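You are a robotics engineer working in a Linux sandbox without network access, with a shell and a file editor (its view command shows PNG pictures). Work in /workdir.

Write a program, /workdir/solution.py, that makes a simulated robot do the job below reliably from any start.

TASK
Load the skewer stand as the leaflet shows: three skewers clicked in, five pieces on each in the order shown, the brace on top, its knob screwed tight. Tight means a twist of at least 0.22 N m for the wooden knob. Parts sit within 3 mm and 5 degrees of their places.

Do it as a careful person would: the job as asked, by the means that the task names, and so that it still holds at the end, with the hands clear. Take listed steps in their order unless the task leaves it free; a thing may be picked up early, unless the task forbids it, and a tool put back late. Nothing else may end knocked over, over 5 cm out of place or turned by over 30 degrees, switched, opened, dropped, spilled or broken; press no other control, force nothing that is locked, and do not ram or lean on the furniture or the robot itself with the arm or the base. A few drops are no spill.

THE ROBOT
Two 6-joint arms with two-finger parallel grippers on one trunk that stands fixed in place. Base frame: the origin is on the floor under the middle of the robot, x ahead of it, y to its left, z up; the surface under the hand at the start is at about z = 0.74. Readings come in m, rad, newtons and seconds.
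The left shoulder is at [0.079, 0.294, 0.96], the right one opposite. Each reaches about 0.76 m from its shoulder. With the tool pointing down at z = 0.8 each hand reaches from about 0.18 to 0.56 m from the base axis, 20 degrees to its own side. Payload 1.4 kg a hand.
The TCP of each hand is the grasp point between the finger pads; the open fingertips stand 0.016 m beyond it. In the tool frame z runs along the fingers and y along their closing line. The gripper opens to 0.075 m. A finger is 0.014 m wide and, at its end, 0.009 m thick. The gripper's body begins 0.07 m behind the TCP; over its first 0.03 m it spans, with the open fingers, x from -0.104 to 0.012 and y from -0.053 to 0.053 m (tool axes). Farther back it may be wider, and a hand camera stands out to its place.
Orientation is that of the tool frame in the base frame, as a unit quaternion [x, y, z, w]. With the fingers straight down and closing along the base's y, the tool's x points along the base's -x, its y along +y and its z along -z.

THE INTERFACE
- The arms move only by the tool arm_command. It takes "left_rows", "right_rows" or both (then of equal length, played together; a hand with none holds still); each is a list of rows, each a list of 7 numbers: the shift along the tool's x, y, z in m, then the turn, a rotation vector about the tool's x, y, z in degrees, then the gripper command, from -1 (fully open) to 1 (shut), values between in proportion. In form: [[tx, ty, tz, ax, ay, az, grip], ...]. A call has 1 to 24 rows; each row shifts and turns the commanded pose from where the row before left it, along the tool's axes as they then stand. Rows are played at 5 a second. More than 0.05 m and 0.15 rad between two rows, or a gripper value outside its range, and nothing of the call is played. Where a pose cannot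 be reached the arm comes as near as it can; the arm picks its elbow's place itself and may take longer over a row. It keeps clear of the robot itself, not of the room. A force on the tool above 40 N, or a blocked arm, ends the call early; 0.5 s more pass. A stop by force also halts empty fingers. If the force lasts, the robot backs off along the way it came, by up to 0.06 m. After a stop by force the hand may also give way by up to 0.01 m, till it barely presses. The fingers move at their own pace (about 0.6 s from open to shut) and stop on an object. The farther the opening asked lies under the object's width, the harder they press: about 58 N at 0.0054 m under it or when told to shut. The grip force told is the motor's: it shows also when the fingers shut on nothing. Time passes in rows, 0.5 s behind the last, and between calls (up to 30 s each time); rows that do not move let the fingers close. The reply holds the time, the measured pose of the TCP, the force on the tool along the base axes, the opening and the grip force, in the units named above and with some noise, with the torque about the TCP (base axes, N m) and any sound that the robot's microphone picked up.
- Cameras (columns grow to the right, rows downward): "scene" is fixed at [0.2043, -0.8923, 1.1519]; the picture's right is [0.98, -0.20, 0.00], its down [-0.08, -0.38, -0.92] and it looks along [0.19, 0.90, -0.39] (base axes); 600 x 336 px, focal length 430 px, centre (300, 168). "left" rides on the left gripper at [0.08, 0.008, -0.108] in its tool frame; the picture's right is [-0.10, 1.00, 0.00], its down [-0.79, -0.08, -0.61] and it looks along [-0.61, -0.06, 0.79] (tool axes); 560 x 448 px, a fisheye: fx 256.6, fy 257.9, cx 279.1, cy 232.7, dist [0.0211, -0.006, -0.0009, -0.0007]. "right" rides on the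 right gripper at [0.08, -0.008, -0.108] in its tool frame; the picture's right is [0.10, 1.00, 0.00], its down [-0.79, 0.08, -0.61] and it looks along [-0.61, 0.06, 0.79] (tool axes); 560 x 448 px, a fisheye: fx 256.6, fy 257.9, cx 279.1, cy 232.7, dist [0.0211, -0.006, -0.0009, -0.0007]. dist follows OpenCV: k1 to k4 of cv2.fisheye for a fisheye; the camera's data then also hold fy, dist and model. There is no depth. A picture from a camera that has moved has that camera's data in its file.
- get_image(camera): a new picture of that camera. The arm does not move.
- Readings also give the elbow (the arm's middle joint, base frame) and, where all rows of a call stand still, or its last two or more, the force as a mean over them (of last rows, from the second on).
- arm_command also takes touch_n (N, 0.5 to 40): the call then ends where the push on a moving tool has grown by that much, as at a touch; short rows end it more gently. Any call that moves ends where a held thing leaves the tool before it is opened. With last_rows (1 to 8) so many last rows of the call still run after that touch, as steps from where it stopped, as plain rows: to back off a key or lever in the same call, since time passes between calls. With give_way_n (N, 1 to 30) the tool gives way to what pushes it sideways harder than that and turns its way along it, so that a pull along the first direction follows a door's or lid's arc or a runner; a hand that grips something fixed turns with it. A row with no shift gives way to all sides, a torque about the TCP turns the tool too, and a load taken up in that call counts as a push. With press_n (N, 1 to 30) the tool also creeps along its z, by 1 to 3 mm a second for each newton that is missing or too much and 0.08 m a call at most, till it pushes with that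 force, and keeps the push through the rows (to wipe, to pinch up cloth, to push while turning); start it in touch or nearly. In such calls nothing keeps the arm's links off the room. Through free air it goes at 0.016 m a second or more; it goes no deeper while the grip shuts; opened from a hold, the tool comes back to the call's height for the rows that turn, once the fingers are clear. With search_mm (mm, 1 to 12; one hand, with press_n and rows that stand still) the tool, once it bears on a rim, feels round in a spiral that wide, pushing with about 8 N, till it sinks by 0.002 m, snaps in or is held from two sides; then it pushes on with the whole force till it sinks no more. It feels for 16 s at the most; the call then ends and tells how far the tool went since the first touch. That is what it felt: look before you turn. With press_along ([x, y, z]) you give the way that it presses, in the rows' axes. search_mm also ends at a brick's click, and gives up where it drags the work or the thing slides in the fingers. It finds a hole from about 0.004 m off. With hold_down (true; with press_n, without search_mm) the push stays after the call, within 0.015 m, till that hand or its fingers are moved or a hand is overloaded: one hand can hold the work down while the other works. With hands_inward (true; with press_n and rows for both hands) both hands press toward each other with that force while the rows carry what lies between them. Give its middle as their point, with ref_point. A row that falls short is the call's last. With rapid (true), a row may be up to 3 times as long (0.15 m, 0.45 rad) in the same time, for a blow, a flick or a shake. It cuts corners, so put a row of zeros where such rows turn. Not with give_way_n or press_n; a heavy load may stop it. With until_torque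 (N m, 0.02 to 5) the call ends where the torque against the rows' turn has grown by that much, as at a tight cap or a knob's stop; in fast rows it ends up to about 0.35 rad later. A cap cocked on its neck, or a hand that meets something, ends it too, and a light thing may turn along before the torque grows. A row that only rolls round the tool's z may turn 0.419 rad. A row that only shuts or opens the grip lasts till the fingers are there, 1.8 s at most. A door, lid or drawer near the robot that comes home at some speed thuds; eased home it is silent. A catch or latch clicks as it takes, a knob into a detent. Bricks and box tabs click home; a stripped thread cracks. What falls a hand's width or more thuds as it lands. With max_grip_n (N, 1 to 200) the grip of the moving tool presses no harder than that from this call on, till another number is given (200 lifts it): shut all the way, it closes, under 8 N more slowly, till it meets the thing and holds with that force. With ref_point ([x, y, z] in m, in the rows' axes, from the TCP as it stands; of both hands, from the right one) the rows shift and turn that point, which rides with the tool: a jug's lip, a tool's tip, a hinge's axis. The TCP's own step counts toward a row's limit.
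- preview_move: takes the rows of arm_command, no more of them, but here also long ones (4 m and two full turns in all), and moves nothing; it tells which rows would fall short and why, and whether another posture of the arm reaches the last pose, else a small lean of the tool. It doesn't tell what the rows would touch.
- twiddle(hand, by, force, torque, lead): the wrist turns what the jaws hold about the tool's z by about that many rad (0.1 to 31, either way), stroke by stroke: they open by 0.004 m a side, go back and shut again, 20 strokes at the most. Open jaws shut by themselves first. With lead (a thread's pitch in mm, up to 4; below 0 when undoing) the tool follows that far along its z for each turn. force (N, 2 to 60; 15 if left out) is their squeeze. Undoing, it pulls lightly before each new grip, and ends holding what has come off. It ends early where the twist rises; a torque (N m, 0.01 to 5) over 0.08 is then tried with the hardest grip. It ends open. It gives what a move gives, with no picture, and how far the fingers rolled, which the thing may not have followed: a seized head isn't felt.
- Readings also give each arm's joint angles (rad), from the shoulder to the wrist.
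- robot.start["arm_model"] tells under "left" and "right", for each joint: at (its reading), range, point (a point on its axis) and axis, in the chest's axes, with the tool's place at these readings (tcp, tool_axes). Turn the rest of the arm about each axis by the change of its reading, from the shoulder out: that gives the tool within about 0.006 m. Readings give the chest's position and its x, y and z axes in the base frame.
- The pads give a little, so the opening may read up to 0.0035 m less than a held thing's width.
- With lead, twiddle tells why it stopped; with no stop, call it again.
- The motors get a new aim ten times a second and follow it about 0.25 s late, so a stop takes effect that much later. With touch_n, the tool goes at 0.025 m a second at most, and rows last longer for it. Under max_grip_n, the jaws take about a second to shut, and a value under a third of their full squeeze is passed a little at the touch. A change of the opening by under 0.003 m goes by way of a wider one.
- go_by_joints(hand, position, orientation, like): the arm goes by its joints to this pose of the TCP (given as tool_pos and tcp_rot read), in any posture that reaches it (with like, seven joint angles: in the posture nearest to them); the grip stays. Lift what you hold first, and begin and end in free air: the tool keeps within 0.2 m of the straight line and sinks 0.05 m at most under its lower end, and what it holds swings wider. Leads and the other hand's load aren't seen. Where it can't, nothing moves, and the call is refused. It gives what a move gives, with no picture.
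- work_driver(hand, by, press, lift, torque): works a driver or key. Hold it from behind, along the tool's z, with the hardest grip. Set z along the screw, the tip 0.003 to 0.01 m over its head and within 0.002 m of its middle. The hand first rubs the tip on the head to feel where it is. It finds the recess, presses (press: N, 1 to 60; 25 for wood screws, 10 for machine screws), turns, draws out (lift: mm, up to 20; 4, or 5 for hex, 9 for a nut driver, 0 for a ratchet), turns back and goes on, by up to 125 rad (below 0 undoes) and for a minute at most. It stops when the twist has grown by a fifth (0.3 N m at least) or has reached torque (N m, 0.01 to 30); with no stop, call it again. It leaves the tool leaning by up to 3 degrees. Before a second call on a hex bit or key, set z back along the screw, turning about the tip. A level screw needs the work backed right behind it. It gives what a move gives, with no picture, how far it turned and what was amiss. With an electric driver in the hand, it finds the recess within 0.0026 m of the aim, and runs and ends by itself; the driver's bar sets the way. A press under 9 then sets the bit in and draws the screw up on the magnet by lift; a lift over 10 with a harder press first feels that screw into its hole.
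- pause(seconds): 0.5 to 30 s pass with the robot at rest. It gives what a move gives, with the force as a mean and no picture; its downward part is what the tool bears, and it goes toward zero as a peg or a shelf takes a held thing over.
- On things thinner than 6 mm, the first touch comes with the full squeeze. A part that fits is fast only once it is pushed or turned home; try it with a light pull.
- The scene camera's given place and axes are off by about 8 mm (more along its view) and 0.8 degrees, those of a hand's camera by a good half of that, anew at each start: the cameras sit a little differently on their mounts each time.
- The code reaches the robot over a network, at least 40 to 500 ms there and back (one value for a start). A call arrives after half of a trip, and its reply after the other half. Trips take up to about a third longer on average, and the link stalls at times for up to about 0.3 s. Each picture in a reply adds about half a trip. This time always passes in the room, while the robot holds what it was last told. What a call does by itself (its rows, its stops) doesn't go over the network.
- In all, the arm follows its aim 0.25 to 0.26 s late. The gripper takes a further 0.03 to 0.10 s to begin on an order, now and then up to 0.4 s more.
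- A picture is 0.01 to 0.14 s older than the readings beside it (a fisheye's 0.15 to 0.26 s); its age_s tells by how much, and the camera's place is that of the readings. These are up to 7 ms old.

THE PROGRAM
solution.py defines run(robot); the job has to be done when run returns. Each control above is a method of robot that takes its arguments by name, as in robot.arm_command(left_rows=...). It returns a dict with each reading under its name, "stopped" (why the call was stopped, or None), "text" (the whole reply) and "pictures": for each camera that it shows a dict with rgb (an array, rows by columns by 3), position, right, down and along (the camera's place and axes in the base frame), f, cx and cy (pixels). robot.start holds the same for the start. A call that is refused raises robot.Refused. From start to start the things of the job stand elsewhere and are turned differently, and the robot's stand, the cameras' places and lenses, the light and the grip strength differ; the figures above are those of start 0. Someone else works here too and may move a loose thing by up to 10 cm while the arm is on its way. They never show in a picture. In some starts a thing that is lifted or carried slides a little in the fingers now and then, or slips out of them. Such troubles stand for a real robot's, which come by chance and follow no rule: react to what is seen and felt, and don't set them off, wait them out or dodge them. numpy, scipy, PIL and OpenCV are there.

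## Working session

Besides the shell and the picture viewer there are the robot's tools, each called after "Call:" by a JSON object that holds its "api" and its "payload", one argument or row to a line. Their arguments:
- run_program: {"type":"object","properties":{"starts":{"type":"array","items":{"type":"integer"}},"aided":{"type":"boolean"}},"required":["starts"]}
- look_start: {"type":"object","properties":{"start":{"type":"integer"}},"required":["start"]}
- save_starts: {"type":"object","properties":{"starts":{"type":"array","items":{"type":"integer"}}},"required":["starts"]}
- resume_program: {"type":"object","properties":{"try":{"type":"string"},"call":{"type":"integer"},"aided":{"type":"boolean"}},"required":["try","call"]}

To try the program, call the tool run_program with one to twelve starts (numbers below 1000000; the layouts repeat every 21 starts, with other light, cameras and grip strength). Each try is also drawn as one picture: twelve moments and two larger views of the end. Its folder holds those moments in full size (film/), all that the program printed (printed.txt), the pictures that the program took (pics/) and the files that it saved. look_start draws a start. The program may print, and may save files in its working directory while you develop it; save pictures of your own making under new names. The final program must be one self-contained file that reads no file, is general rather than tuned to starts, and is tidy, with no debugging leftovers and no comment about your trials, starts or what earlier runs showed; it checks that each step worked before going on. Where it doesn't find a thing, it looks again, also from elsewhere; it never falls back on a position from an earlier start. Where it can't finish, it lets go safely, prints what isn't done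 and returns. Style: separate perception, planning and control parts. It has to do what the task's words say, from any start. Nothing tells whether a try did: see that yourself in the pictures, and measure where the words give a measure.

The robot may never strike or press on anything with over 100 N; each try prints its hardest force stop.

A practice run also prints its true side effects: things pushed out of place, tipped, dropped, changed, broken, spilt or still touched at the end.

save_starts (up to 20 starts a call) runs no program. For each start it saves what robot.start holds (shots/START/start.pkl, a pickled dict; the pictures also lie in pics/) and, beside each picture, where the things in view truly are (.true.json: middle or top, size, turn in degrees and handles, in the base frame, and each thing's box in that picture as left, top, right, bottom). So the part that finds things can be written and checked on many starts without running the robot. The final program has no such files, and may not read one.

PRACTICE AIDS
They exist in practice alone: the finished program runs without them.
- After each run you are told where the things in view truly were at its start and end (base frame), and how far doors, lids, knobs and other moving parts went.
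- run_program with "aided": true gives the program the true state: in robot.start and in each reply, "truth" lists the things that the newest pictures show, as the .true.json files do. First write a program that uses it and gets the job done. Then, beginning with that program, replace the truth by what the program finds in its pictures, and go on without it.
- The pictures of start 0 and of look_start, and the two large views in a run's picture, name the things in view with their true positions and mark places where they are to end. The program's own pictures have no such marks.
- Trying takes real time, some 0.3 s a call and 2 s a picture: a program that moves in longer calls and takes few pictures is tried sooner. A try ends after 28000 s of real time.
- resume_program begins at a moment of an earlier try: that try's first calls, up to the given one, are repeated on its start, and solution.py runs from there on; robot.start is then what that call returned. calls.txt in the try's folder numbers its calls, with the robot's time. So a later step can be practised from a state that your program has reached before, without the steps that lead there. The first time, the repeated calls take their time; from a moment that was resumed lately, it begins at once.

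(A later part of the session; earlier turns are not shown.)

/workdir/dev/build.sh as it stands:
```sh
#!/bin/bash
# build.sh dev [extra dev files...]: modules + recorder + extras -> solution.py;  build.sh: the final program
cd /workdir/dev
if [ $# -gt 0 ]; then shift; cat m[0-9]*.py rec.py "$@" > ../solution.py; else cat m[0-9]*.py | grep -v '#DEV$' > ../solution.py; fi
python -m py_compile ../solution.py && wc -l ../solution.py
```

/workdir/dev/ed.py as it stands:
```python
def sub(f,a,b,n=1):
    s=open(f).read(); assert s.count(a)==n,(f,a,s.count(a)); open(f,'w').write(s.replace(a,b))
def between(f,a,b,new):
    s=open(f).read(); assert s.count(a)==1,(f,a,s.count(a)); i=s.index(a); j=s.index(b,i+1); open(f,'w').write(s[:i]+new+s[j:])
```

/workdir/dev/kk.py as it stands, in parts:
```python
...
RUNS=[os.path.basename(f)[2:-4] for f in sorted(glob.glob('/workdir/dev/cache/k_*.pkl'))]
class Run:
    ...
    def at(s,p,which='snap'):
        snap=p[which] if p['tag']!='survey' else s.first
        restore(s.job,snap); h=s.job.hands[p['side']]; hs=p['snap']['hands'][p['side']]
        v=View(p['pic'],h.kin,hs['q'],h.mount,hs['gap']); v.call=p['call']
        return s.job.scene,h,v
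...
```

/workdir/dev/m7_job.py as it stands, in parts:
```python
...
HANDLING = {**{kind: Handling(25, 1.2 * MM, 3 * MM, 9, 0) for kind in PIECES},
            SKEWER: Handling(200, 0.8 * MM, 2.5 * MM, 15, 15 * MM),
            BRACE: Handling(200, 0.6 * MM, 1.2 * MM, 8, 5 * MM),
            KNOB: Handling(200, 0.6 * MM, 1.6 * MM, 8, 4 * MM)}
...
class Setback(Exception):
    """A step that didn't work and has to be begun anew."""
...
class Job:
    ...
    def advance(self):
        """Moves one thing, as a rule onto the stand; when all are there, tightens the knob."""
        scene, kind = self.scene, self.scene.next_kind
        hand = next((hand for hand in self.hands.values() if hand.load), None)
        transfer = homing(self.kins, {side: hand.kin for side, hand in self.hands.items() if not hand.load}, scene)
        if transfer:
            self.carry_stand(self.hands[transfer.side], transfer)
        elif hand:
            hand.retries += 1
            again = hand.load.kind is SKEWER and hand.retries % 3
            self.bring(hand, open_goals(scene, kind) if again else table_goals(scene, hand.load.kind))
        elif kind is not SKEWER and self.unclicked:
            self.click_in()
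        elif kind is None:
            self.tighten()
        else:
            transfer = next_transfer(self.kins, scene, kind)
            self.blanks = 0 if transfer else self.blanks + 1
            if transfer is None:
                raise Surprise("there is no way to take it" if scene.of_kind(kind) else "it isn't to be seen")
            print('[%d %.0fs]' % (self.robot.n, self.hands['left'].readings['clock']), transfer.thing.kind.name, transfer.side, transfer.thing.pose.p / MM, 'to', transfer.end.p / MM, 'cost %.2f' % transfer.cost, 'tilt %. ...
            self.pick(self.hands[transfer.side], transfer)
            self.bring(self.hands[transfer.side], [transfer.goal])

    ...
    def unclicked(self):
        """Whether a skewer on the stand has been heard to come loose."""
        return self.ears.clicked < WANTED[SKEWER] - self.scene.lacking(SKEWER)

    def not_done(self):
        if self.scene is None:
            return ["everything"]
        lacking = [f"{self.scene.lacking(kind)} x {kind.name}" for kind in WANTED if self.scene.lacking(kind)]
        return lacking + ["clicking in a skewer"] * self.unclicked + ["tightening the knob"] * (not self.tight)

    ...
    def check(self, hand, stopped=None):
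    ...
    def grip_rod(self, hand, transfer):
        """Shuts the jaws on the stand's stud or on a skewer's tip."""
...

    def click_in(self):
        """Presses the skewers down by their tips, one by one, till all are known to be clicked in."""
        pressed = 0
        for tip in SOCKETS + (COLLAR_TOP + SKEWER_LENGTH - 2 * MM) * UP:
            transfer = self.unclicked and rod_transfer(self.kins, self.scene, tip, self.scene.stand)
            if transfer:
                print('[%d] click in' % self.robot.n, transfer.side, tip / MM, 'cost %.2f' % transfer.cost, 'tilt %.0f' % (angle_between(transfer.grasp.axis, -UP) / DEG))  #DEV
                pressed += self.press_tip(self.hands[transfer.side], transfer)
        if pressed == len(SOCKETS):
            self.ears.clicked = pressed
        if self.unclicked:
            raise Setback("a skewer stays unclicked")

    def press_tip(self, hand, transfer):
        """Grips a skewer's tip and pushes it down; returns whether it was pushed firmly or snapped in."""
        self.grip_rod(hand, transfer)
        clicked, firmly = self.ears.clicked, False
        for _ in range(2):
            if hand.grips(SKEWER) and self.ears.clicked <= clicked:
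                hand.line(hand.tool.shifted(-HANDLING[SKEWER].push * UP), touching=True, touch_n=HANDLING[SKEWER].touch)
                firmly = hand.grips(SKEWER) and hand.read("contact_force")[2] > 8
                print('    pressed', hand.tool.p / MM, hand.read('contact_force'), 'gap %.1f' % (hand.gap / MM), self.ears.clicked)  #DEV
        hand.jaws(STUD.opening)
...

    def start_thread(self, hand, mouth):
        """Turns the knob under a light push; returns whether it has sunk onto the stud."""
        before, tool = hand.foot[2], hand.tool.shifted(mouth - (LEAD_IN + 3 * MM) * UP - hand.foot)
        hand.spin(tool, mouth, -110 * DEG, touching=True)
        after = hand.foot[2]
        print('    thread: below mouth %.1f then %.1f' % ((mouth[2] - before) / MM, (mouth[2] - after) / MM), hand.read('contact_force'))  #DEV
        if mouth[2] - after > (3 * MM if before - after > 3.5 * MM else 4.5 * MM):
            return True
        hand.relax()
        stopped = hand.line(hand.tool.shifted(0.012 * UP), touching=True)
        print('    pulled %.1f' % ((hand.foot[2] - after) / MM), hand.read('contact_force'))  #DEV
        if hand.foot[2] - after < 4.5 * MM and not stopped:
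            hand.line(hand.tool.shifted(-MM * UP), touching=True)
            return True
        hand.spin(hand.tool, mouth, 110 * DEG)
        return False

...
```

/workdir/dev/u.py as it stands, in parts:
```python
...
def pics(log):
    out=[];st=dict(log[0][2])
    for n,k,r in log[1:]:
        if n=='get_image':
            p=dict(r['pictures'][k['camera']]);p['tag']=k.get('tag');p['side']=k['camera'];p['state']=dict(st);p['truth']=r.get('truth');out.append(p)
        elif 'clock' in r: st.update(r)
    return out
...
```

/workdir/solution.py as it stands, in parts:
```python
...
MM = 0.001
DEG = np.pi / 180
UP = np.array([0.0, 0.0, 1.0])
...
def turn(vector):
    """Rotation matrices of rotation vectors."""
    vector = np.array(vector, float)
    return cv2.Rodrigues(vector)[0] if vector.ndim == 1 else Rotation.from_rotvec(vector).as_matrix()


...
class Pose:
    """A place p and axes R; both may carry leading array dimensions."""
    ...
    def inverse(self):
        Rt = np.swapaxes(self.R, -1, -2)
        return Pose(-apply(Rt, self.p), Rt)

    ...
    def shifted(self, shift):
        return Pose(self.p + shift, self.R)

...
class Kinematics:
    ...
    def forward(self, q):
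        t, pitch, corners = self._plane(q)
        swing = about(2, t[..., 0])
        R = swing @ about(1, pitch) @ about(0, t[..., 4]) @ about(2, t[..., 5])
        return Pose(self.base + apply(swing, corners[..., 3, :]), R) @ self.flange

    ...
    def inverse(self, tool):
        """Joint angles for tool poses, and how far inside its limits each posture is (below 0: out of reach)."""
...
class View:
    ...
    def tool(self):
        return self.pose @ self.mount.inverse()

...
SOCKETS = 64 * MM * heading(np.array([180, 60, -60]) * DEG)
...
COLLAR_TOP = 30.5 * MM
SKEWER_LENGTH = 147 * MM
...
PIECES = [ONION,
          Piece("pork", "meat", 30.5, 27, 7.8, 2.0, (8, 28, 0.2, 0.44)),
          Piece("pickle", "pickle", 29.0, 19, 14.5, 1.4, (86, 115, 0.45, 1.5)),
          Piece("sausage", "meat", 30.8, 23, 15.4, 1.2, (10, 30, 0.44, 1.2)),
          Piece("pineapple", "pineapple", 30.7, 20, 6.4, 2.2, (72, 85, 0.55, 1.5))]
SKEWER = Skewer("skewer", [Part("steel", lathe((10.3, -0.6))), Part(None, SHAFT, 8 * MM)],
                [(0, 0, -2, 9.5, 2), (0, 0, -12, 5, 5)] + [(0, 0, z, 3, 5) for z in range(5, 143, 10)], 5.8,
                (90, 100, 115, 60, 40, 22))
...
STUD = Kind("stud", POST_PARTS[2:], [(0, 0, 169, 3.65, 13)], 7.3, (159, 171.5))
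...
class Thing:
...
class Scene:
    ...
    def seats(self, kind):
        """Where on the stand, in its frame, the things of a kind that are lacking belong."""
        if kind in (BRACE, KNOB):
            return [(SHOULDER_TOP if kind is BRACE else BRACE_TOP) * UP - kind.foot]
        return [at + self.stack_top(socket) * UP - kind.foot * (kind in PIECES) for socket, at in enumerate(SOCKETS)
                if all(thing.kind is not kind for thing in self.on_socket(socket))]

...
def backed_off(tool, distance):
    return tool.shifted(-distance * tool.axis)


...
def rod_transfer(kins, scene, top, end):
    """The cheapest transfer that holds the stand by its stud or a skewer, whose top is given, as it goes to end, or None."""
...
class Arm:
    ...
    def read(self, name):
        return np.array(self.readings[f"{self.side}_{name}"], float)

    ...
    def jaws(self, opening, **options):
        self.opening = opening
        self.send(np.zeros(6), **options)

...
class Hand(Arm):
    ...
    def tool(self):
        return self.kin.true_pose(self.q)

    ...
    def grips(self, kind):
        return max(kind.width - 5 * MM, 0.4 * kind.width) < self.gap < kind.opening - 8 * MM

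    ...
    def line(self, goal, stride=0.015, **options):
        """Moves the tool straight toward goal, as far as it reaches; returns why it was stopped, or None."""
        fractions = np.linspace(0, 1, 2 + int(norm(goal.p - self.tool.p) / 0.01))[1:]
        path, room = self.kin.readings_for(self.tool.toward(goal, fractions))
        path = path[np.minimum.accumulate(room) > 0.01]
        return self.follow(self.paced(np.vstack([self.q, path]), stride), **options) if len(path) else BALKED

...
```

```bash
cd /workdir/dev; cat > _e.py <<'E'
from ed import *
between('m7_job.py','    def click_in(self):','    def start_thread','''    def click_in(self):
        """Presses the skewers down by their tips, one by one, till the loose one has snapped in again."""
        for tip in SOCKETS + (COLLAR_TOP + SKEWER_LENGTH - 2 * MM) * UP:
            transfer = self.unclicked and rod_transfer(self.kins, self.scene, tip, self.scene.stand)
            if transfer:
                print('[%d] click in' % self.robot.n, transfer.side, tip / MM, 'cost %.2f' % transfer.cost)  #DEV
                self.press_tip(self.hands[transfer.side], transfer)
        if self.unclicked:
            raise Setback("a skewer stays unclicked")

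    def press_tip(self, hand, transfer):
        """Grips a skewer's tip and pushes it down till it snaps in or bears the push."""
        clicked, handling = self.ears.clicked, HANDLING[SKEWER]
        self.grip_rod(hand, transfer)
        for _ in range(3):
            if hand.grips(SKEWER) and self.ears.clicked <= clicked and hand.read("contact_force")[2] < 8:
                hand.line(hand.tool.shifted(-handling.push * UP), touching=True, touch_n=handling.touch)
                print('    pressed', hand.tool.p / MM, hand.read('contact_force'), self.ears.clicked)  #DEV
        hand.jaws(STUD.opening)
        self.check(hand, hand.line(backed_off(hand.tool, 0.04)))

''')
sub('m7_job.py','''        elif kind is not SKEWER and self.unclicked:
''','''        elif kind is not SKEWER and self.unclicked:
            print("A skewer has come unclicked.")
''')
E
python3 _e.py; ./build.sh; python3 lint.py 128 | grep -v "undefined top\|unused arg"; 
echo "net clicks in finished dev runs:"; for f in ../runs/0[345]*/printed.txt; do if grep -q "stroke" $f; then echo $(( $(grep "> .* heard" $f | grep -o snap | wc -l) - $(grep "> .* heard" $f | grep -o pop | wc -l) )); fi; done | sort | uniq -c
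cat > _a.py <<'E'
# dry run of the repair against a stand-in robot that follows its commands exactly
from kk import *
R=Run(RUNS[10]); sc,h,v=R.at(R.pics[0]); job=R.job; sc.loose=[]
sc.fitted=[Thing(SKEWER,Pose(at+COLLAR_TOP*UP)) for at in SOCKETS]
for k in PIECES[:2]: sc.fitted+=[Thing(k,Pose(at)) for at in sc.seats(k)]
job.ears.clicked=2; rd=h.readings; st={'pushes':0}
class F:
    n=0; tag=''
    def arm_command(s,**k):
        side='left' if 'left_rows' in k else 'right'; hand=job.hands[side]; T=hand.kin.forward(hand.q)
        for r in k[side+'_rows']: T=T@Pose(r[:3],turn(np.array(r[3:6])*DEG))
        q=np.zeros(7); q[hand.kin.joints]=hand.kin.inverse(T)[0]; text=''
        if k.get('touch_n')==15:
            st['pushes']+=1; text='heard: snap' if st['pushes']==4 else ''
        return {side+'_joint angles':q,side+'_finger_gap':max(hand.opening,0.0045),'text':text,'stopped':None}
job.robot=F()
for x in job.hands.values(): x.robot=job.robot; x.aim=x.q; x.look=lambda:None
job.see_stand=lambda hand,view: sc.stand
print(job.not_done()); job.advance(); print(job.not_done(),st,job.ears.clicked)
E
python3 _a.py; cp ../solution.py ../final_060.py; mkdir -p ../dev_bak_060; cp m[0-9]_*.py ../dev_bak_060/; grep -c DEV ../solution.py
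```

```text
2695 ../solution.py
net clicks in finished dev runs:
     67 3
['3 x pickle', '3 x sausage', '3 x pineapple', '1 x brace', '1 x knob', 'clicking in a skewer', 'tightening the knob']
A skewer has come unclicked.
[0] click in right [-64.    0.  175.5] cost 1.20
0
Traceback (most recent call last):
  File "/workdir/dev/_a.py", line 19, in <module>
    print(job.not_done()); job.advance(); print(job.not_done(),st,job.ears.clicked)
                           ~~~~~~~~~~~^^
  File "/workdir/dev/m7_job.py", line 91, in advance
    self.click_in()
    ~~~~~~~~~~~~~^^
  File "/workdir/dev/m7_job.py", line 426, in click_in
    self.press_tip(self.hands[transfer.side], transfer)
    ~~~~~~~~~~~~~~^^^^^^^^^^^^^^^^^^^^^^^^^^^^^^^^^^^^^
  File "/workdir/dev/m7_job.py", line 433, in press_tip
    self.grip_rod(hand, transfer)
    ~~~~~~~~~~~~~^^^^^^^^^^^^^^^^
  File "/workdir/dev/m7_job.py", line 285, in grip_rod
    self.travel(hand, hand.kin.readings_for(backed_off(transfer.grasp, HOVER))[0])
    ~~~~~~~~~~~^^^^^^^^^^^^^^^^^^^^^^^^^^^^^^^^^^^^^^^^^^^^^^^^^^^^^^^^^^^^^^^^^^^
  File "/workdir/dev/m7_job.py", line 219, in travel
    self.park(other)
    ~~~~~~~~~^^^^^^^
  File "/workdir/dev/m7_job.py", line 213, in park
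    self.move(hand, hand.kin.readings_for(PARKS[hand.side])[0])
    ~~~~~~~~~^^^^^^^^^^^^^^^^^^^^^^^^^^^^^^^^^^^^^^^^^^^^^^^^^^
  File "/workdir/dev/m7_job.py", line 206, in move
    stopped = hand.through(way, 1.5 * margin)
  File "/workdir/dev/m6_arm.py", line 158, in through
    return self.follow(np.vstack([self.paced(np.array(leg), stride) for leg in legs]))
           ~~~~~~~~~~~^^^^^^^^^^^^^^^^^^^^^^^^^^^^^^^^^^^^^^^^^^^^^^^^^^^^^^^^^^^^^^^^
  File "rec.py", line 57, in _logged
    self.robot.log[-1][1]['follow']=(self.side,*a,goals,self.q,self.aim-self.q);return r
    ^^^^^^^^^^^^^^
AttributeError: 'F' object has no attribute 'log'
```

```bash
cd /workdir/dev; sed -i "s/    n=0; tag=''/    n=0; tag=''; log=[[0,{}]]/" _a.py; python3 _a.py; cmp ../solution.py ../final_060.py && echo same; grep -n "heard\|Ears" ../solution.py
```

```text
['3 x pickle', '3 x sausage', '3 x pineapple', '1 x brace', '1 x knob', 'clicking in a skewer', 'tightening the knob']
A skewer has come unclicked.
[0] click in right [-64.    0.  175.5] cost 1.20
    gap 4.5 err [-0.424  1.832  5.747] [ 0.9 -1.   0. ]
    pressed [395.381 -71.938 899.287] [ 0.9 -1.   0. ] 2
    pressed [395.533 -71.161 883.649] [ 0.9 -1.   0. ] 2
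    pressed [395.647 -70.407 868.048] [ 0.9 -1.   0. ] 2
[0] click in right [ 32.     55.426 175.5  ] cost 1.56
    gap 4.5 err [-1.694 -2.585  1.832] [ 0.9 -1.   0. ]
    > 0 heard: snap
    pressed [483.018 -27.963 888.694] [ 0.9 -1.   0. ] 3
['3 x pickle', '3 x sausage', '3 x pineapple', '1 x brace', '1 x knob', 'tightening the knob'] {'pushes': 4} 3
same
1996:class Ears:
2003:        sounds = " ".join(line for line in reply["text"].splitlines() if line.startswith("heard"))
2259:        readings, self.ears = dict(robot.start), Ears()
2339:        """Whether a skewer on the stand has been heard to come loose."""
```

Call:
{"api": "run_program", "payload": {
  "starts": [1036,1037,1038,1039,1040,1041,1042,1043,1044,1045,1046,1047]
}}

```text
start 1036: the program ran to its end; ended at 960 s after 547 calls; force stops 0; side effects: none; picture: runs/060_start1036/film.png
truly, at the start (base frame, m): skewer stand middle [0.421, -0.121, 0.831], turned -90.0 degrees; three-armed brace middle [0.418, -0.525, 0.751], turned -10.0 degrees; red onion piece middle [0.247, 0.058, 0.749], turned 78.0 degrees; red onion piece middle [0.566, 0.167, 0.759], turned -105.0 degrees; red onion piece middle [0.535, 0.289, 0.749], turned -139.0 degrees; pork cube middle [0.473, 0.102, 0.763], turned -150.0 degrees; pork cube middle [0.573, 0.072, 0.763], turned -86.0 degrees; pork cube middle [0.504, 0.226, 0.763], turned -179.0 degrees; pickle chunk middle [0.516, 0.03, 0.754], turned 50.0 degrees; pickle chunk middle [0.245, 0.288, 0.749], turned 129.0 degrees; pickle chunk middle [0.344, 0.276, 0.749], turned 39.0 degrees; smoked sausage chunk middle [0.563, -0.159, 0.751], turned 86.0 degrees; smoked sausage chunk middle [0.301, 0.186, 0.761], turned 87.0 degrees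; smoked sausage chunk middle [0.656, 0.13, 0.751], turned 11.0 degrees; pineapple chunk middle [0.451, 0.304, 0.75], turned -44.0 degrees; pineapple chunk middle [0.577, 0.003, 0.75], turned 44.0 degrees
truly, at the end (base frame, m): skewer stand middle [0.341, -0.111, 0.831], turned -89.0 degrees; three-armed brace middle [0.349, -0.125, 0.902], turned 31.0 degrees; red onion piece middle [0.374, -0.166, 0.779], turned -7.0 degrees; red onion piece middle [0.372, -0.055, 0.779], turned -120.0 degrees; red onion piece middle [0.278, -0.111, 0.779], turned -98.0 degrees; pork cube middle [0.373, -0.165, 0.802], turned -146.0 degrees; pork cube middle [0.373, -0.055, 0.802], turned 179.0 degrees; pork cube middle [0.277, -0.111, 0.802], turned 93.0 degrees; pickle chunk middle [0.373, -0.166, 0.825], turned 86.0 degrees; pickle chunk middle [0.277, -0.113, 0.825], turned 129.0 degrees; pickle chunk middle [0.372, -0.054, 0.825], turned 83.0 degrees; smoked sausage chunk middle [0.373, -0.166, 0.846], turned 102.0 degrees; smoked sausage chunk middle [0.372, -0.055, 0.846], turned 109.0 degrees; smoked sausage chunk middle [0.277, -0.111, 0.846], turned -12.0 degrees; pineapple chunk middle [0.372, -0.053, 0.867], turned -135.0 degrees; pineapple chunk middle [0.373, -0.166, 0.867], turned 15.0 degrees
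The stand is loaded and its knob is tight.

start 1037: the program ran to its end; ended at 961 s after 518 calls; force stops 0; side effects: none; picture: runs/060_start1037/film.png
truly, at the start (base frame, m): skewer stand middle [0.415, -0.12, 0.831], turned -90.0 degrees; three-armed brace middle [0.391, -0.486, 0.757], turned 3.0 degrees; red onion piece middle [0.627, 0.195, 0.749], turned -19.0 degrees; red onion piece middle [0.573, -0.056, 0.749], turned 137.0 degrees; red onion piece middle [0.304, 0.149, 0.759], turned -78.0 degrees; pork cube middle [0.37, 0.207, 0.763], turned -139.0 degrees; pork cube middle [0.578, 0.275, 0.753], turned 25.0 degrees; pork cube middle [0.54, 0.024, 0.753], turned -58.0 degrees; pickle chunk middle [0.451, 0.269, 0.754], turned 113.0 degrees; pickle chunk middle [0.429, 0.152, 0.759], turned -85.0 degrees; pickle chunk middle [0.38, 0.278, 0.749], turned 140.0 degrees; smoked sausage chunk middle [0.462, 0.053, 0.761], turned -78.0 degrees; smoked sausage chunk middle [0.308, 0.294, 0.751], turned -43.0 degrees; smoked sausage chunk middle [0.6, 0.134, 0.758], turned 148.0 degrees; pineapple chunk middle [0.299, 0.234, 0.76], turned -38.0 degrees; pineapple chunk middle [0.304, 0.085, 0.76], turned -101.0 degrees
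truly, at the end (base frame, m): skewer stand middle [0.415, -0.12, 0.831], turned -90.0 degrees; three-armed brace middle [0.422, -0.133, 0.902], turned 30.0 degrees; red onion piece middle [0.351, -0.119, 0.779], turned -26.0 degrees; red onion piece middle [0.446, -0.175, 0.779], turned 166.0 degrees; red onion piece middle [0.446, -0.065, 0.779], turned -98.0 degrees; pork cube middle [0.446, -0.175, 0.802], turned -149.0 degrees; pork cube middle [0.352, -0.12, 0.802], turned 13.0 degrees; pork cube middle [0.446, -0.064, 0.802], turned -45.0 degrees; pickle chunk middle [0.448, -0.065, 0.825], turned 17.0 degrees; pickle chunk middle [0.447, -0.175, 0.825], turned -101.0 degrees; pickle chunk middle [0.352, -0.12, 0.825], turned -176.0 degrees; smoked sausage chunk middle [0.446, -0.175, 0.846], turned -91.0 degrees; smoked sausage chunk middle [0.351, -0.119, 0.846], turned -17.0 degrees; smoked sausage chunk middle [0.446, -0.065, 0.846], turned 124.0 degrees; pineapple chunk middle [0.351, -0.119, 0.867], turned -151.0 degrees; pineapple chunk middle [0.446, -0.176, 0.867], turned -164.0 degrees
Setback with the sausage: it lies otherwise than it seemed
The stand is loaded and its knob is tight.

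start 1038: the program ran to its end; ended at 974 s after 571 calls; force stops 0; side effects: none; picture: runs/060_start1038/film.png
truly, at the start (base frame, m): skewer stand middle [0.465, -0.07, 0.831], turned -90.0 degrees; three-armed brace middle [0.419, -0.378, 0.773], turned -80.0 degrees; red onion piece middle [0.47, 0.363, 0.749], turned -130.0 degrees; red onion piece middle [0.632, 0.327, 0.749], turned 4.0 degrees; red onion piece middle [0.354, 0.199, 0.759], turned -78.0 degrees; pork cube middle [0.512, 0.27, 0.763], turned 69.0 degrees; pork cube middle [0.679, 0.258, 0.753], turned 150.0 degrees; pork cube middle [0.625, -0.014, 0.753], turned -56.0 degrees; pickle chunk middle [0.387, 0.336, 0.749], turned -121.0 degrees; pickle chunk middle [0.567, 0.255, 0.759], turned 26.0 degrees; pickle chunk middle [0.311, 0.282, 0.756], turned -12.0 degrees; smoked sausage chunk middle [0.487, 0.195, 0.761], turned -140.0 degrees; smoked sausage chunk middle [0.417, 0.264, 0.761], turned -82.0 degrees; smoked sausage chunk middle [0.32, 0.351, 0.751], turned 57.0 degrees; pineapple chunk middle [0.548, 0.334, 0.75], turned 108.0 degrees; pineapple chunk middle [0.609, 0.136, 0.76], turned 106.0 degrees
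truly, at the end (base frame, m): skewer stand middle [0.465, -0.07, 0.831], turned -90.0 degrees; three-armed brace middle [0.449, -0.071, 0.902], turned -90.0 degrees; red onion piece middle [0.401, -0.069, 0.779], turned -176.0 degrees; red onion piece middle [0.497, -0.015, 0.779], turned -77.0 degrees; red onion piece middle [0.497, -0.126, 0.779], turned -111.0 degrees; pork cube middle [0.402, -0.069, 0.802], turned 73.0 degrees; pork cube middle [0.497, -0.013, 0.802], turned 148.0 degrees; pork cube middle [0.498, -0.125, 0.802], turned -86.0 degrees; pickle chunk middle [0.401, -0.069, 0.825], turned -153.0 degrees; pickle chunk middle [0.498, -0.015, 0.825], turned -12.0 degrees; pickle chunk middle [0.498, -0.126, 0.825], turned -89.0 degrees; smoked sausage chunk middle [0.498, -0.125, 0.846], turned -159.0 degrees; smoked sausage chunk middle [0.498, -0.015, 0.846], turned -107.0 degrees; smoked sausage chunk middle [0.402, -0.07, 0.846], turned -55.0 degrees; pineapple chunk middle [0.401, -0.07, 0.867], turned 136.0 degrees; pineapple chunk middle [0.497, -0.014, 0.867], turned 59.0 degrees
Setback with the pork: it lies otherwise than it seemed
Setback with the pickle: it lies otherwise than it seemed
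The stand is loaded and its knob is tight.

start 1039: the program ran to its end; ended at 1004 s after 536 calls; force stops 0; side effects: none; picture: runs/060_start1039/film.png
truly, at the start (base frame, m): skewer stand middle [0.415, -0.12, 0.831], turned -90.0 degrees; three-armed brace middle [0.357, -0.509, 0.753], turned -180.0 degrees; red onion piece middle [0.435, 0.084, 0.759], turned 97.0 degrees; red onion piece middle [0.296, 0.273, 0.749], turned 13.0 degrees; red onion piece middle [0.546, 0.272, 0.754], turned -10.0 degrees; pork cube middle [0.612, 0.197, 0.753], turned 15.0 degrees; pork cube middle [0.494, 0.22, 0.763], turned 105.0 degrees; pork cube middle [0.572, -0.062, 0.753], turned 171.0 degrees; pickle chunk middle [0.546, 0.159, 0.759], turned -132.0 degrees; pickle chunk middle [0.41, 0.214, 0.759], turned -20.0 degrees; pickle chunk middle [0.522, 0.084, 0.759], turned -106.0 degrees; smoked sausage chunk middle [0.482, 0.278, 0.751], turned 32.0 degrees; smoked sausage chunk middle [0.349, 0.289, 0.751], turned 0.0 degrees; smoked sausage chunk middle [0.602, 0.304, 0.751], turned 179.0 degrees; pineapple chunk middle [0.409, 0.271, 0.755], turned -13.0 degrees; pineapple chunk middle [0.458, 0.025, 0.75], turned -79.0 degrees
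truly, at the end (base frame, m): skewer stand middle [0.415, -0.12, 0.831], turned -90.0 degrees; three-armed brace middle [0.399, -0.12, 0.902], turned -90.0 degrees; red onion piece middle [0.351, -0.12, 0.779], turned 66.0 degrees; red onion piece middle [0.446, -0.174, 0.779], turned -55.0 degrees; red onion piece middle [0.448, -0.065, 0.779], turned -60.0 degrees; pork cube middle [0.446, -0.064, 0.802], turned 46.0 degrees; pork cube middle [0.351, -0.119, 0.802], turned 74.0 degrees; pork cube middle [0.447, -0.174, 0.802], turned 121.0 degrees; pickle chunk middle [0.448, -0.065, 0.825], turned -152.0 degrees; pickle chunk middle [0.35, -0.119, 0.825], turned -38.0 degrees; pickle chunk middle [0.446, -0.175, 0.825], turned -119.0 degrees; smoked sausage chunk middle [0.447, -0.065, 0.846], turned 66.0 degrees; smoked sausage chunk middle [0.446, -0.176, 0.846], turned -14.0 degrees; smoked sausage chunk middle [0.351, -0.119, 0.846], turned 97.0 degrees; pineapple chunk middle [0.351, -0.12, 0.867], turned -149.0 degrees; pineapple chunk middle [0.446, -0.175, 0.867], turned -45.0 degrees
The stand is loaded and its knob is tight.

start 1040: the program ran to its end; ended at 1069 s after 614 calls; force stops 0; side effects: none; picture: runs/060_start1040/film.png
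truly, at the start (base frame, m): skewer stand middle [0.415, -0.12, 0.831], turned -90.0 degrees; three-armed brace middle [0.355, -0.412, 0.773], turned -86.0 degrees; red onion piece middle [0.327, 0.206, 0.759], turned -94.0 degrees; red onion piece middle [0.34, 0.297, 0.749], turned 28.0 degrees; red onion piece middle [0.487, 0.071, 0.759], turned -157.0 degrees; pork cube middle [0.555, 0.311, 0.753], turned -125.0 degrees; pork cube middle [0.51, 0.215, 0.763], turned -104.0 degrees; pork cube middle [0.557, -0.106, 0.753], turned 75.0 degrees; pickle chunk middle [0.243, 0.277, 0.749], turned -87.0 degrees; pickle chunk middle [0.426, 0.294, 0.749], turned -68.0 degrees; pickle chunk middle [0.558, 0.023, 0.755], turned 1.0 degrees; smoked sausage chunk middle [0.569, 0.155, 0.761], turned -128.0 degrees; smoked sausage chunk middle [0.435, 0.155, 0.761], turned -111.0 degrees; smoked sausage chunk middle [0.642, 0.197, 0.751], turned -21.0 degrees; pineapple chunk middle [0.245, 0.115, 0.75], turned 74.0 degrees; pineapple chunk middle [0.304, 0.085, 0.76], turned -101.0 degrees
truly, at the end (base frame, m): skewer stand middle [0.415, -0.12, 0.831], turned -90.0 degrees; three-armed brace middle [0.399, -0.12, 0.902], turned -90.0 degrees; red onion piece middle [0.447, -0.175, 0.779], turned -128.0 degrees; red onion piece middle [0.446, -0.065, 0.779], turned 31.0 degrees; red onion piece middle [0.35, -0.12, 0.779], turned -177.0 degrees; pork cube middle [0.351, -0.12, 0.802], turned 90.0 degrees; pork cube middle [0.448, -0.065, 0.802], turned -122.0 degrees; pork cube middle [0.448, -0.176, 0.802], turned 32.0 degrees; pickle chunk middle [0.447, -0.064, 0.825], turned 19.0 degrees; pickle chunk middle [0.352, -0.121, 0.825], turned -146.0 degrees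; pickle chunk middle [0.446, -0.175, 0.825], turned -157.0 degrees; smoked sausage chunk middle [0.351, -0.119, 0.846], turned 168.0 degrees; smoked sausage chunk middle [0.448, -0.174, 0.846], turned -138.0 degrees; smoked sausage chunk middle [0.448, -0.065, 0.846], turned -64.0 degrees; pineapple chunk middle [0.351, -0.12, 0.867], turned -136.0 degrees; pineapple chunk middle [0.447, -0.175, 0.867], turned -166.0 degrees
Setback with the pickle: it lies otherwise than it seemed
Setback with the pickle: the jaws don't get round it
Setback with the sausage: it lies otherwise than it seemed
The stand is loaded and its knob is tight.

start 1041: the program ran to its end; ended at 1103 s after 609 calls; force stops 0; side effects: none; picture: runs/060_start1041/film.png
truly, at the start (base frame, m): skewer stand middle [0.415, -0.12, 0.831], turned -90.0 degrees; three-armed brace middle [0.364, -0.38, 0.773], turned -90.0 degrees; red onion piece middle [0.243, 0.08, 0.749], turned 83.0 degrees; red onion piece middle [0.655, 0.222, 0.749], turned -149.0 degrees; red onion piece middle [0.322, 0.248, 0.759], turned -54.0 degrees; pork cube middle [0.474, 0.229, 0.763], turned -165.0 degrees; pork cube middle [0.484, 0.023, 0.753], turned -59.0 degrees; pork cube middle [0.558, -0.073, 0.753], turned 33.0 degrees; pickle chunk middle [0.54, 0.232, 0.759], turned -20.0 degrees; pickle chunk middle [0.64, 0.158, 0.749], turned 139.0 degrees; pickle chunk middle [0.494, 0.137, 0.759], turned 103.0 degrees; smoked sausage chunk middle [0.552, 0.083, 0.761], turned -6.0 degrees; smoked sausage chunk middle [0.248, 0.179, 0.751], turned 179.0 degrees; smoked sausage chunk middle [0.59, 0.289, 0.751], turned 104.0 degrees; pineapple chunk middle [0.367, 0.15, 0.76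], turned -81.0 degrees; pineapple chunk middle [0.456, 0.313, 0.75], turned 104.0 degrees
truly, at the end (base frame, m): skewer stand middle [0.34, -0.095, 0.831], turned -91.0 degrees; three-armed brace middle [0.323, -0.095, 0.902], turned -90.0 degrees; red onion piece middle [0.37, -0.151, 0.779], turned 7.0 degrees; red onion piece middle [0.372, -0.039, 0.779], turned 162.0 degrees; red onion piece middle [0.275, -0.094, 0.779], turned -39.0 degrees; pork cube middle [0.372, -0.039, 0.802], turned 136.0 degrees; pork cube middle [0.275, -0.094, 0.802], turned -13.0 degrees; pork cube middle [0.371, -0.152, 0.802], turned 28.0 degrees; pickle chunk middle [0.277, -0.094, 0.825], turned -101.0 degrees; pickle chunk middle [0.37, -0.15, 0.825], turned 88.0 degrees; pickle chunk middle [0.372, -0.039, 0.825], turned 99.0 degrees; smoked sausage chunk middle [0.372, -0.039, 0.846], turned -6.0 degrees; smoked sausage chunk middle [0.371, -0.151, 0.846], turned 130.0 degrees; smoked sausage chunk middle [0.275, -0.094, 0.846], turned -8.0 degrees; pineapple chunk middle [0.37, -0.15, 0.867], turned -60.0 degrees; pineapple chunk middle [0.276, -0.094, 0.867], turned 31.0 degrees
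Setback with the pork: it slipped out of the jaws
The stand is loaded and its knob is tight.

start 1042: the program ran to its end; ended at 1003 s after 547 calls; force stops 0; side effects: none; picture: runs/060_start1042/film.png
truly, at the start (base frame, m): skewer stand middle [0.365, -0.12, 0.831], turned -90.0 degrees; three-armed brace middle [0.307, -0.516, 0.753], turned -16.0 degrees; red onion piece middle [0.417, 0.28, 0.749], turned 132.0 degrees; red onion piece middle [0.498, 0.298, 0.749], turned -90.0 degrees; red onion piece middle [0.254, 0.149, 0.759], turned -78.0 degrees; pork cube middle [0.561, 0.262, 0.753], turned 130.0 degrees; pork cube middle [0.526, -0.068, 0.753], turned 154.0 degrees; pork cube middle [0.217, -0.023, 0.753], turned 171.0 degrees; pickle chunk middle [0.201, 0.245, 0.749], turned 21.0 degrees; pickle chunk middle [0.569, 0.192, 0.749], turned 89.0 degrees; pickle chunk middle [0.338, 0.269, 0.754], turned -146.0 degrees; smoked sausage chunk middle [0.246, 0.3, 0.751], turned -113.0 degrees; smoked sausage chunk middle [0.52, 0.177, 0.761], turned 164.0 degrees; smoked sausage chunk middle [0.428, 0.026, 0.751], turned 105.0 degrees; pineapple chunk middle [0.488, 0.123, 0.76], turned -141.0 degrees; pineapple chunk middle [0.261, 0.206, 0.76], turned -94.0 degrees
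truly, at the end (base frame, m): skewer stand middle [0.365, -0.12, 0.831], turned -90.0 degrees; three-armed brace middle [0.372, -0.107, 0.902], turned 150.0 degrees; red onion piece middle [0.3, -0.119, 0.779], turned -166.0 degrees; red onion piece middle [0.396, -0.064, 0.779], turned 176.0 degrees; red onion piece middle [0.397, -0.174, 0.779], turned -179.0 degrees; pork cube middle [0.301, -0.119, 0.802], turned 0.0 degrees; pork cube middle [0.397, -0.065, 0.802], turned 138.0 degrees; pork cube middle [0.397, -0.174, 0.802], turned 91.0 degrees; pickle chunk middle [0.301, -0.121, 0.825], turned -47.0 degrees; pickle chunk middle [0.397, -0.065, 0.825], turned 40.0 degrees; pickle chunk middle [0.398, -0.176, 0.825], turned -143.0 degrees; smoked sausage chunk middle [0.398, -0.064, 0.846], turned -79.0 degrees; smoked sausage chunk middle [0.301, -0.12, 0.846], turned 112.0 degrees; smoked sausage chunk middle [0.397, -0.175, 0.846], turned 35.0 degrees; pineapple chunk middle [0.302, -0.12, 0.867], turned -150.0 degrees; pineapple chunk middle [0.396, -0.175, 0.867], turned -149.0 degrees
Setback with the pickle: it lies otherwise than it seemed
Setback with the pickle: it isn't where it was
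Setback with the pickle: it lies otherwise than it seemed
Setback with the pickle: the jaws don't get round it
The stand is loaded and its knob is tight.

start 1043: the program ran to its end; ended at 1146 s after 578 calls; force stops 0; side effects: none; picture: runs/060_start1043/film.png
truly, at the start (base frame, m): skewer stand middle [0.427, -0.112, 0.831], turned -90.0 degrees; three-armed brace middle [0.376, -0.421, 0.773], turned -84.0 degrees; red onion piece middle [0.296, 0.292, 0.749], turned 52.0 degrees; red onion piece middle [0.637, 0.266, 0.749], turned -24.0 degrees; red onion piece middle [0.416, 0.298, 0.749], turned 90.0 degrees; pork cube middle [0.431, 0.11, 0.763], turned 3.0 degrees; pork cube middle [0.551, 0.074, 0.763], turned -158.0 degrees; pork cube middle [0.243, 0.024, 0.753], turned 5.0 degrees; pickle chunk middle [0.431, 0.226, 0.759], turned -129.0 degrees; pickle chunk middle [0.501, 0.302, 0.749], turned 96.0 degrees; pickle chunk middle [0.368, 0.233, 0.759], turned 52.0 degrees; smoked sausage chunk middle [0.615, 0.182, 0.751], turned -56.0 degrees; smoked sausage chunk middle [0.644, 0.124, 0.751], turned -99.0 degrees; smoked sausage chunk middle [0.566, -0.03, 0.751], turned 99.0 degrees; pineapple chunk middle [0.478, 0.057, 0.76], turned 92.0 degrees; pineapple chunk middle [0.351, 0.307, 0.75], turned -83.0 degrees
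truly, at the end (base frame, m): skewer stand middle [0.427, -0.112, 0.831], turned -90.0 degrees; three-armed brace middle [0.41, -0.112, 0.902], turned -89.0 degrees; red onion piece middle [0.459, -0.166, 0.779], turned 24.0 degrees; red onion piece middle [0.458, -0.057, 0.779], turned -47.0 degrees; red onion piece middle [0.362, -0.112, 0.779], turned 68.0 degrees; pork cube middle [0.459, -0.166, 0.802], turned 30.0 degrees; pork cube middle [0.459, -0.057, 0.802], turned 150.0 degrees; pork cube middle [0.363, -0.113, 0.802], turned 136.0 degrees; pickle chunk middle [0.362, -0.112, 0.825], turned 166.0 degrees; pickle chunk middle [0.459, -0.057, 0.825], turned 45.0 degrees; pickle chunk middle [0.458, -0.167, 0.825], turned 21.0 degrees; smoked sausage chunk middle [0.363, -0.112, 0.846], turned -104.0 degrees; smoked sausage chunk middle [0.459, -0.057, 0.846], turned -117.0 degrees; smoked sausage chunk middle [0.458, -0.168, 0.846], turned 51.0 degrees; pineapple chunk middle [0.46, -0.167, 0.867], turned 106.0 degrees; pineapple chunk middle [0.457, -0.056, 0.867], turned -135.0 degrees
Setback with the knob: it lies otherwise than it seemed
The stand is loaded and its knob is tight.

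start 1044: the program ran to its end; ended at 1228 s after 706 calls; force stops 1, the hardest at 40 N; side effects: none; picture: runs/060_start1044/film.png
truly, at the start (base frame, m): skewer stand middle [0.415, -0.12, 0.831], turned -90.0 degrees; three-armed brace middle [0.362, -0.565, 0.75], turned -9.0 degrees; red onion piece middle [0.451, 0.027, 0.749], turned 142.0 degrees; red onion piece middle [0.444, 0.184, 0.759], turned 172.0 degrees; red onion piece middle [0.3, 0.306, 0.749], turned -120.0 degrees; pork cube middle [0.412, 0.281, 0.755], turned -23.0 degrees; pork cube middle [0.565, -0.182, 0.753], turned -126.0 degrees; pork cube middle [0.653, 0.137, 0.753], turned -9.0 degrees; pickle chunk middle [0.631, 0.238, 0.749], turned 51.0 degrees; pickle chunk middle [0.53, 0.224, 0.759], turned 93.0 degrees; pickle chunk middle [0.573, 0.05, 0.759], turned -150.0 degrees; smoked sausage chunk middle [0.572, -0.129, 0.751], turned -179.0 degrees; smoked sausage chunk middle [0.512, 0.028, 0.756], turned 101.0 degrees; smoked sausage chunk middle [0.326, 0.246, 0.761], turned -125.0 degrees; pineapple chunk middle [0.249, 0.202, 0.75], turned -60.0 degrees; pineapple chunk middle [0.511, 0.311, 0.75], turned 57.0 degrees
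truly, at the end (base frame, m): skewer stand middle [0.344, -0.093, 0.831], turned -90.0 degrees; three-armed brace middle [0.352, -0.107, 0.902], turned 31.0 degrees; red onion piece middle [0.376, -0.149, 0.779], turned 5.0 degrees; red onion piece middle [0.375, -0.037, 0.779], turned 96.0 degrees; red onion piece middle [0.279, -0.093, 0.779], turned 99.0 degrees; pork cube middle [0.375, -0.037, 0.802], turned -29.0 degrees; pork cube middle [0.377, -0.147, 0.802], turned 150.0 degrees; pork cube middle [0.281, -0.092, 0.802], turned -90.0 degrees; pickle chunk middle [0.375, -0.037, 0.825], turned 9.0 degrees; pickle chunk middle [0.28, -0.093, 0.825], turned 21.0 degrees; pickle chunk middle [0.376, -0.148, 0.825], turned -165.0 degrees; smoked sausage chunk middle [0.375, -0.038, 0.846], turned -147.0 degrees; smoked sausage chunk middle [0.376, -0.149, 0.846], turned 43.0 degrees; smoked sausage chunk middle [0.28, -0.093, 0.846], turned 168.0 degrees; pineapple chunk middle [0.377, -0.037, 0.867], turned 59.0 degrees; pineapple chunk middle [0.28, -0.092, 0.867], turned 15.0 degrees
Setback with the pork: it lies otherwise than it seemed
Setback with the brace: it isn't to be seen
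Setback with the brace: it slipped out of the jaws
Setback with the brace: it isn't to be seen
The stand is loaded and its knob is tight.

start 1045: the program ran to its end; ended at 937 s after 538 calls; force stops 0; side effects: none; picture: runs/060_start1045/film.png
truly, at the start (base frame, m): skewer stand middle [0.413, -0.118, 0.831], turned -91.0 degrees; three-armed brace middle [0.339, -0.378, 0.773], turned -99.0 degrees; red onion piece middle [0.503, 0.165, 0.759], turned 98.0 degrees; red onion piece middle [0.474, 0.036, 0.757], turned 46.0 degrees; red onion piece middle [0.503, 0.226, 0.759], turned 153.0 degrees; pork cube middle [0.367, 0.267, 0.759], turned -64.0 degrees; pork cube middle [0.546, 0.053, 0.763], turned -123.0 degrees; pork cube middle [0.553, -0.014, 0.753], turned 2.0 degrees; pickle chunk middle [0.276, 0.273, 0.749], turned -110.0 degrees; pickle chunk middle [0.641, 0.255, 0.749], turned 62.0 degrees; pickle chunk middle [0.505, 0.293, 0.749], turned 66.0 degrees; smoked sausage chunk middle [0.431, 0.201, 0.761], turned -35.0 degrees; smoked sausage chunk middle [0.347, 0.188, 0.761], turned -68.0 degrees; smoked sausage chunk middle [0.447, 0.315, 0.751], turned -78.0 degrees; pineapple chunk middle [0.631, 0.173, 0.75], turned 102.0 degrees; pineapple chunk middle [0.244, 0.188, 0.75], turned -153.0 degrees
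truly, at the end (base frame, m): skewer stand middle [0.413, -0.118, 0.831], turned -91.0 degrees; three-armed brace middle [0.396, -0.117, 0.902], turned -91.0 degrees; red onion piece middle [0.348, -0.117, 0.779], turned 117.0 degrees; red onion piece middle [0.444, -0.175, 0.779], turned -158.0 degrees; red onion piece middle [0.445, -0.063, 0.779], turned 136.0 degrees; pork cube middle [0.447, -0.063, 0.802], turned -122.0 degrees; pork cube middle [0.35, -0.117, 0.802], turned -123.0 degrees; pork cube middle [0.443, -0.176, 0.802], turned 30.0 degrees; pickle chunk middle [0.443, -0.175, 0.825], turned -179.0 degrees; pickle chunk middle [0.447, -0.063, 0.825], turned 31.0 degrees; pickle chunk middle [0.349, -0.116, 0.825], turned -9.0 degrees; smoked sausage chunk middle [0.349, -0.117, 0.846], turned -98.0 degrees; smoked sausage chunk middle [0.443, -0.176, 0.846], turned -92.0 degrees; smoked sausage chunk middle [0.445, -0.063, 0.846], turned -135.0 degrees; pineapple chunk middle [0.443, -0.175, 0.867], turned 42.0 degrees; pineapple chunk middle [0.348, -0.116, 0.867], turned 12.0 degrees
The stand is loaded and its knob is tight.

start 1046: the program ran to its end; ended at 1325 s after 792 calls; force stops 0; side effects: none; picture: runs/060_start1046/film.png
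truly, at the start (base frame, m): skewer stand middle [0.465, -0.07, 0.831], turned -90.0 degrees; three-armed brace middle [0.407, -0.389, 0.773], turned -69.0 degrees; red onion piece middle [0.416, 0.135, 0.759], turned -91.0 degrees; red onion piece middle [0.59, 0.293, 0.759], turned 21.0 degrees; red onion piece middle [0.297, 0.252, 0.749], turned 103.0 degrees; pork cube middle [0.671, 0.216, 0.753], turned 31.0 degrees; pork cube middle [0.663, 0.328, 0.753], turned 31.0 degrees; pork cube middle [0.302, 0.029, 0.753], turned 35.0 degrees; pickle chunk middle [0.443, 0.348, 0.749], turned -25.0 degrees; pickle chunk middle [0.626, -0.075, 0.749], turned 113.0 degrees; pickle chunk middle [0.55, 0.194, 0.759], turned 154.0 degrees; smoked sausage chunk middle [0.526, 0.348, 0.751], turned -16.0 degrees; smoked sausage chunk middle [0.365, 0.292, 0.761], turned -7.0 degrees; smoked sausage chunk middle [0.578, 0.079, 0.756], turned -174.0 degrees; pineapple chunk middle [0.338, 0.342, 0.75], turned -106.0 degrees; pineapple chunk middle [0.617, -0.008, 0.75], turned -136.0 degrees
truly, at the end (base frame, m): skewer stand middle [0.418, -0.147, 0.831], turned -90.0 degrees; three-armed brace middle [0.401, -0.147, 0.902], turned -89.0 degrees; red onion piece middle [0.45, -0.202, 0.779], turned -112.0 degrees; red onion piece middle [0.45, -0.091, 0.779], turned -16.0 degrees; red onion piece middle [0.354, -0.147, 0.779], turned 67.0 degrees; pork cube middle [0.449, -0.092, 0.802], turned -30.0 degrees; pork cube middle [0.354, -0.147, 0.802], turned -46.0 degrees; pork cube middle [0.45, -0.203, 0.802], turned -13.0 degrees; pickle chunk middle [0.45, -0.092, 0.825], turned -82.0 degrees; pickle chunk middle [0.451, -0.202, 0.825], turned 116.0 degrees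; pickle chunk middle [0.354, -0.148, 0.825], turned 97.0 degrees; smoked sausage chunk middle [0.354, -0.147, 0.846], turned -76.0 degrees; smoked sausage chunk middle [0.449, -0.093, 0.846], turned -40.0 degrees; smoked sausage chunk middle [0.45, -0.203, 0.846], turned -170.0 degrees; pineapple chunk middle [0.353, -0.147, 0.867], turned 118.0 degrees; pineapple chunk middle [0.451, -0.203, 0.867], turned -167.0 degrees
Setback with the skewer: it sits askew in the jaws
Setback with the skewer: it slipped out of the jaws
Setback with the skewer: it sits askew in the jaws
Setback with the sausage: it slipped out of the jaws
The stand is loaded and its knob is tight.

start 1047: the program ran to its end; ended at 1404 s after 722 calls; force stops 1, the hardest at 40 N; side effects: none; picture: runs/060_start1047/film.png
truly, at the start (base frame, m): skewer stand middle [0.465, -0.07, 0.831], turned -90.0 degrees; three-armed brace middle [0.533, -0.494, 0.75], turned 18.0 degrees; red onion piece middle [0.452, 0.256, 0.759], turned 149.0 degrees; red onion piece middle [0.692, 0.272, 0.749], turned -98.0 degrees; red onion piece middle [0.559, 0.139, 0.759], turned 137.0 degrees; pork cube middle [0.449, 0.341, 0.753], turned 96.0 degrees; pork cube middle [0.65, 0.35, 0.753], turned -107.0 degrees; pork cube middle [0.549, 0.258, 0.763], turned -29.0 degrees; pickle chunk middle [0.577, 0.349, 0.749], turned 123.0 degrees; pickle chunk middle [0.626, 0.047, 0.749], turned -126.0 degrees; pickle chunk middle [0.324, 0.282, 0.759], turned -41.0 degrees; smoked sausage chunk middle [0.499, 0.32, 0.756], turned 88.0 degrees; smoked sausage chunk middle [0.293, 0.18, 0.751], turned 126.0 degrees; smoked sausage chunk middle [0.633, 0.232, 0.761], turned 85.0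 degrees; pineapple chunk middle [0.301, 0.101, 0.75], turned -173.0 degrees; pineapple chunk middle [0.491, 0.103, 0.76], turned 116.0 degrees
truly, at the end (base frame, m): skewer stand middle [0.465, -0.07, 0.831], turned -90.0 degrees; three-armed brace middle [0.473, -0.084, 0.902], turned 31.0 degrees; red onion piece middle [0.401, -0.069, 0.779], turned 145.0 degrees; red onion piece middle [0.497, -0.015, 0.779], turned -131.0 degrees; red onion piece middle [0.498, -0.125, 0.779], turned 103.0 degrees; pork cube middle [0.498, -0.015, 0.802], turned 59.0 degrees; pork cube middle [0.497, -0.126, 0.802], turned -150.0 degrees; pork cube middle [0.4, -0.07, 0.802], turned -17.0 degrees; pickle chunk middle [0.401, -0.07, 0.825], turned 108.0 degrees; pickle chunk middle [0.496, -0.014, 0.825], turned -98.0 degrees; pickle chunk middle [0.497, -0.124, 0.825], turned -81.0 degrees; smoked sausage chunk middle [0.4, -0.07, 0.846], turned -6.0 degrees; smoked sausage chunk middle [0.497, -0.125, 0.846], turned 112.0 degrees; smoked sausage chunk middle [0.498, -0.014, 0.846], turned 58.0 degrees; pineapple chunk middle [0.4, -0.069, 0.867], turned -119.0 degrees; pineapple chunk middle [0.498, -0.125, 0.867], turned 120.0 degrees
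Setback with the knob: it slipped out of the jaws
Setback with the knob: stopped in row 4 (right hand): the force on the tool passed its limit at 40 N (the readings are from after the stop); the commanded pose is now the measured one
Setback with the knob: there is no way to take it
The stand is loaded and its knob is tight.
```

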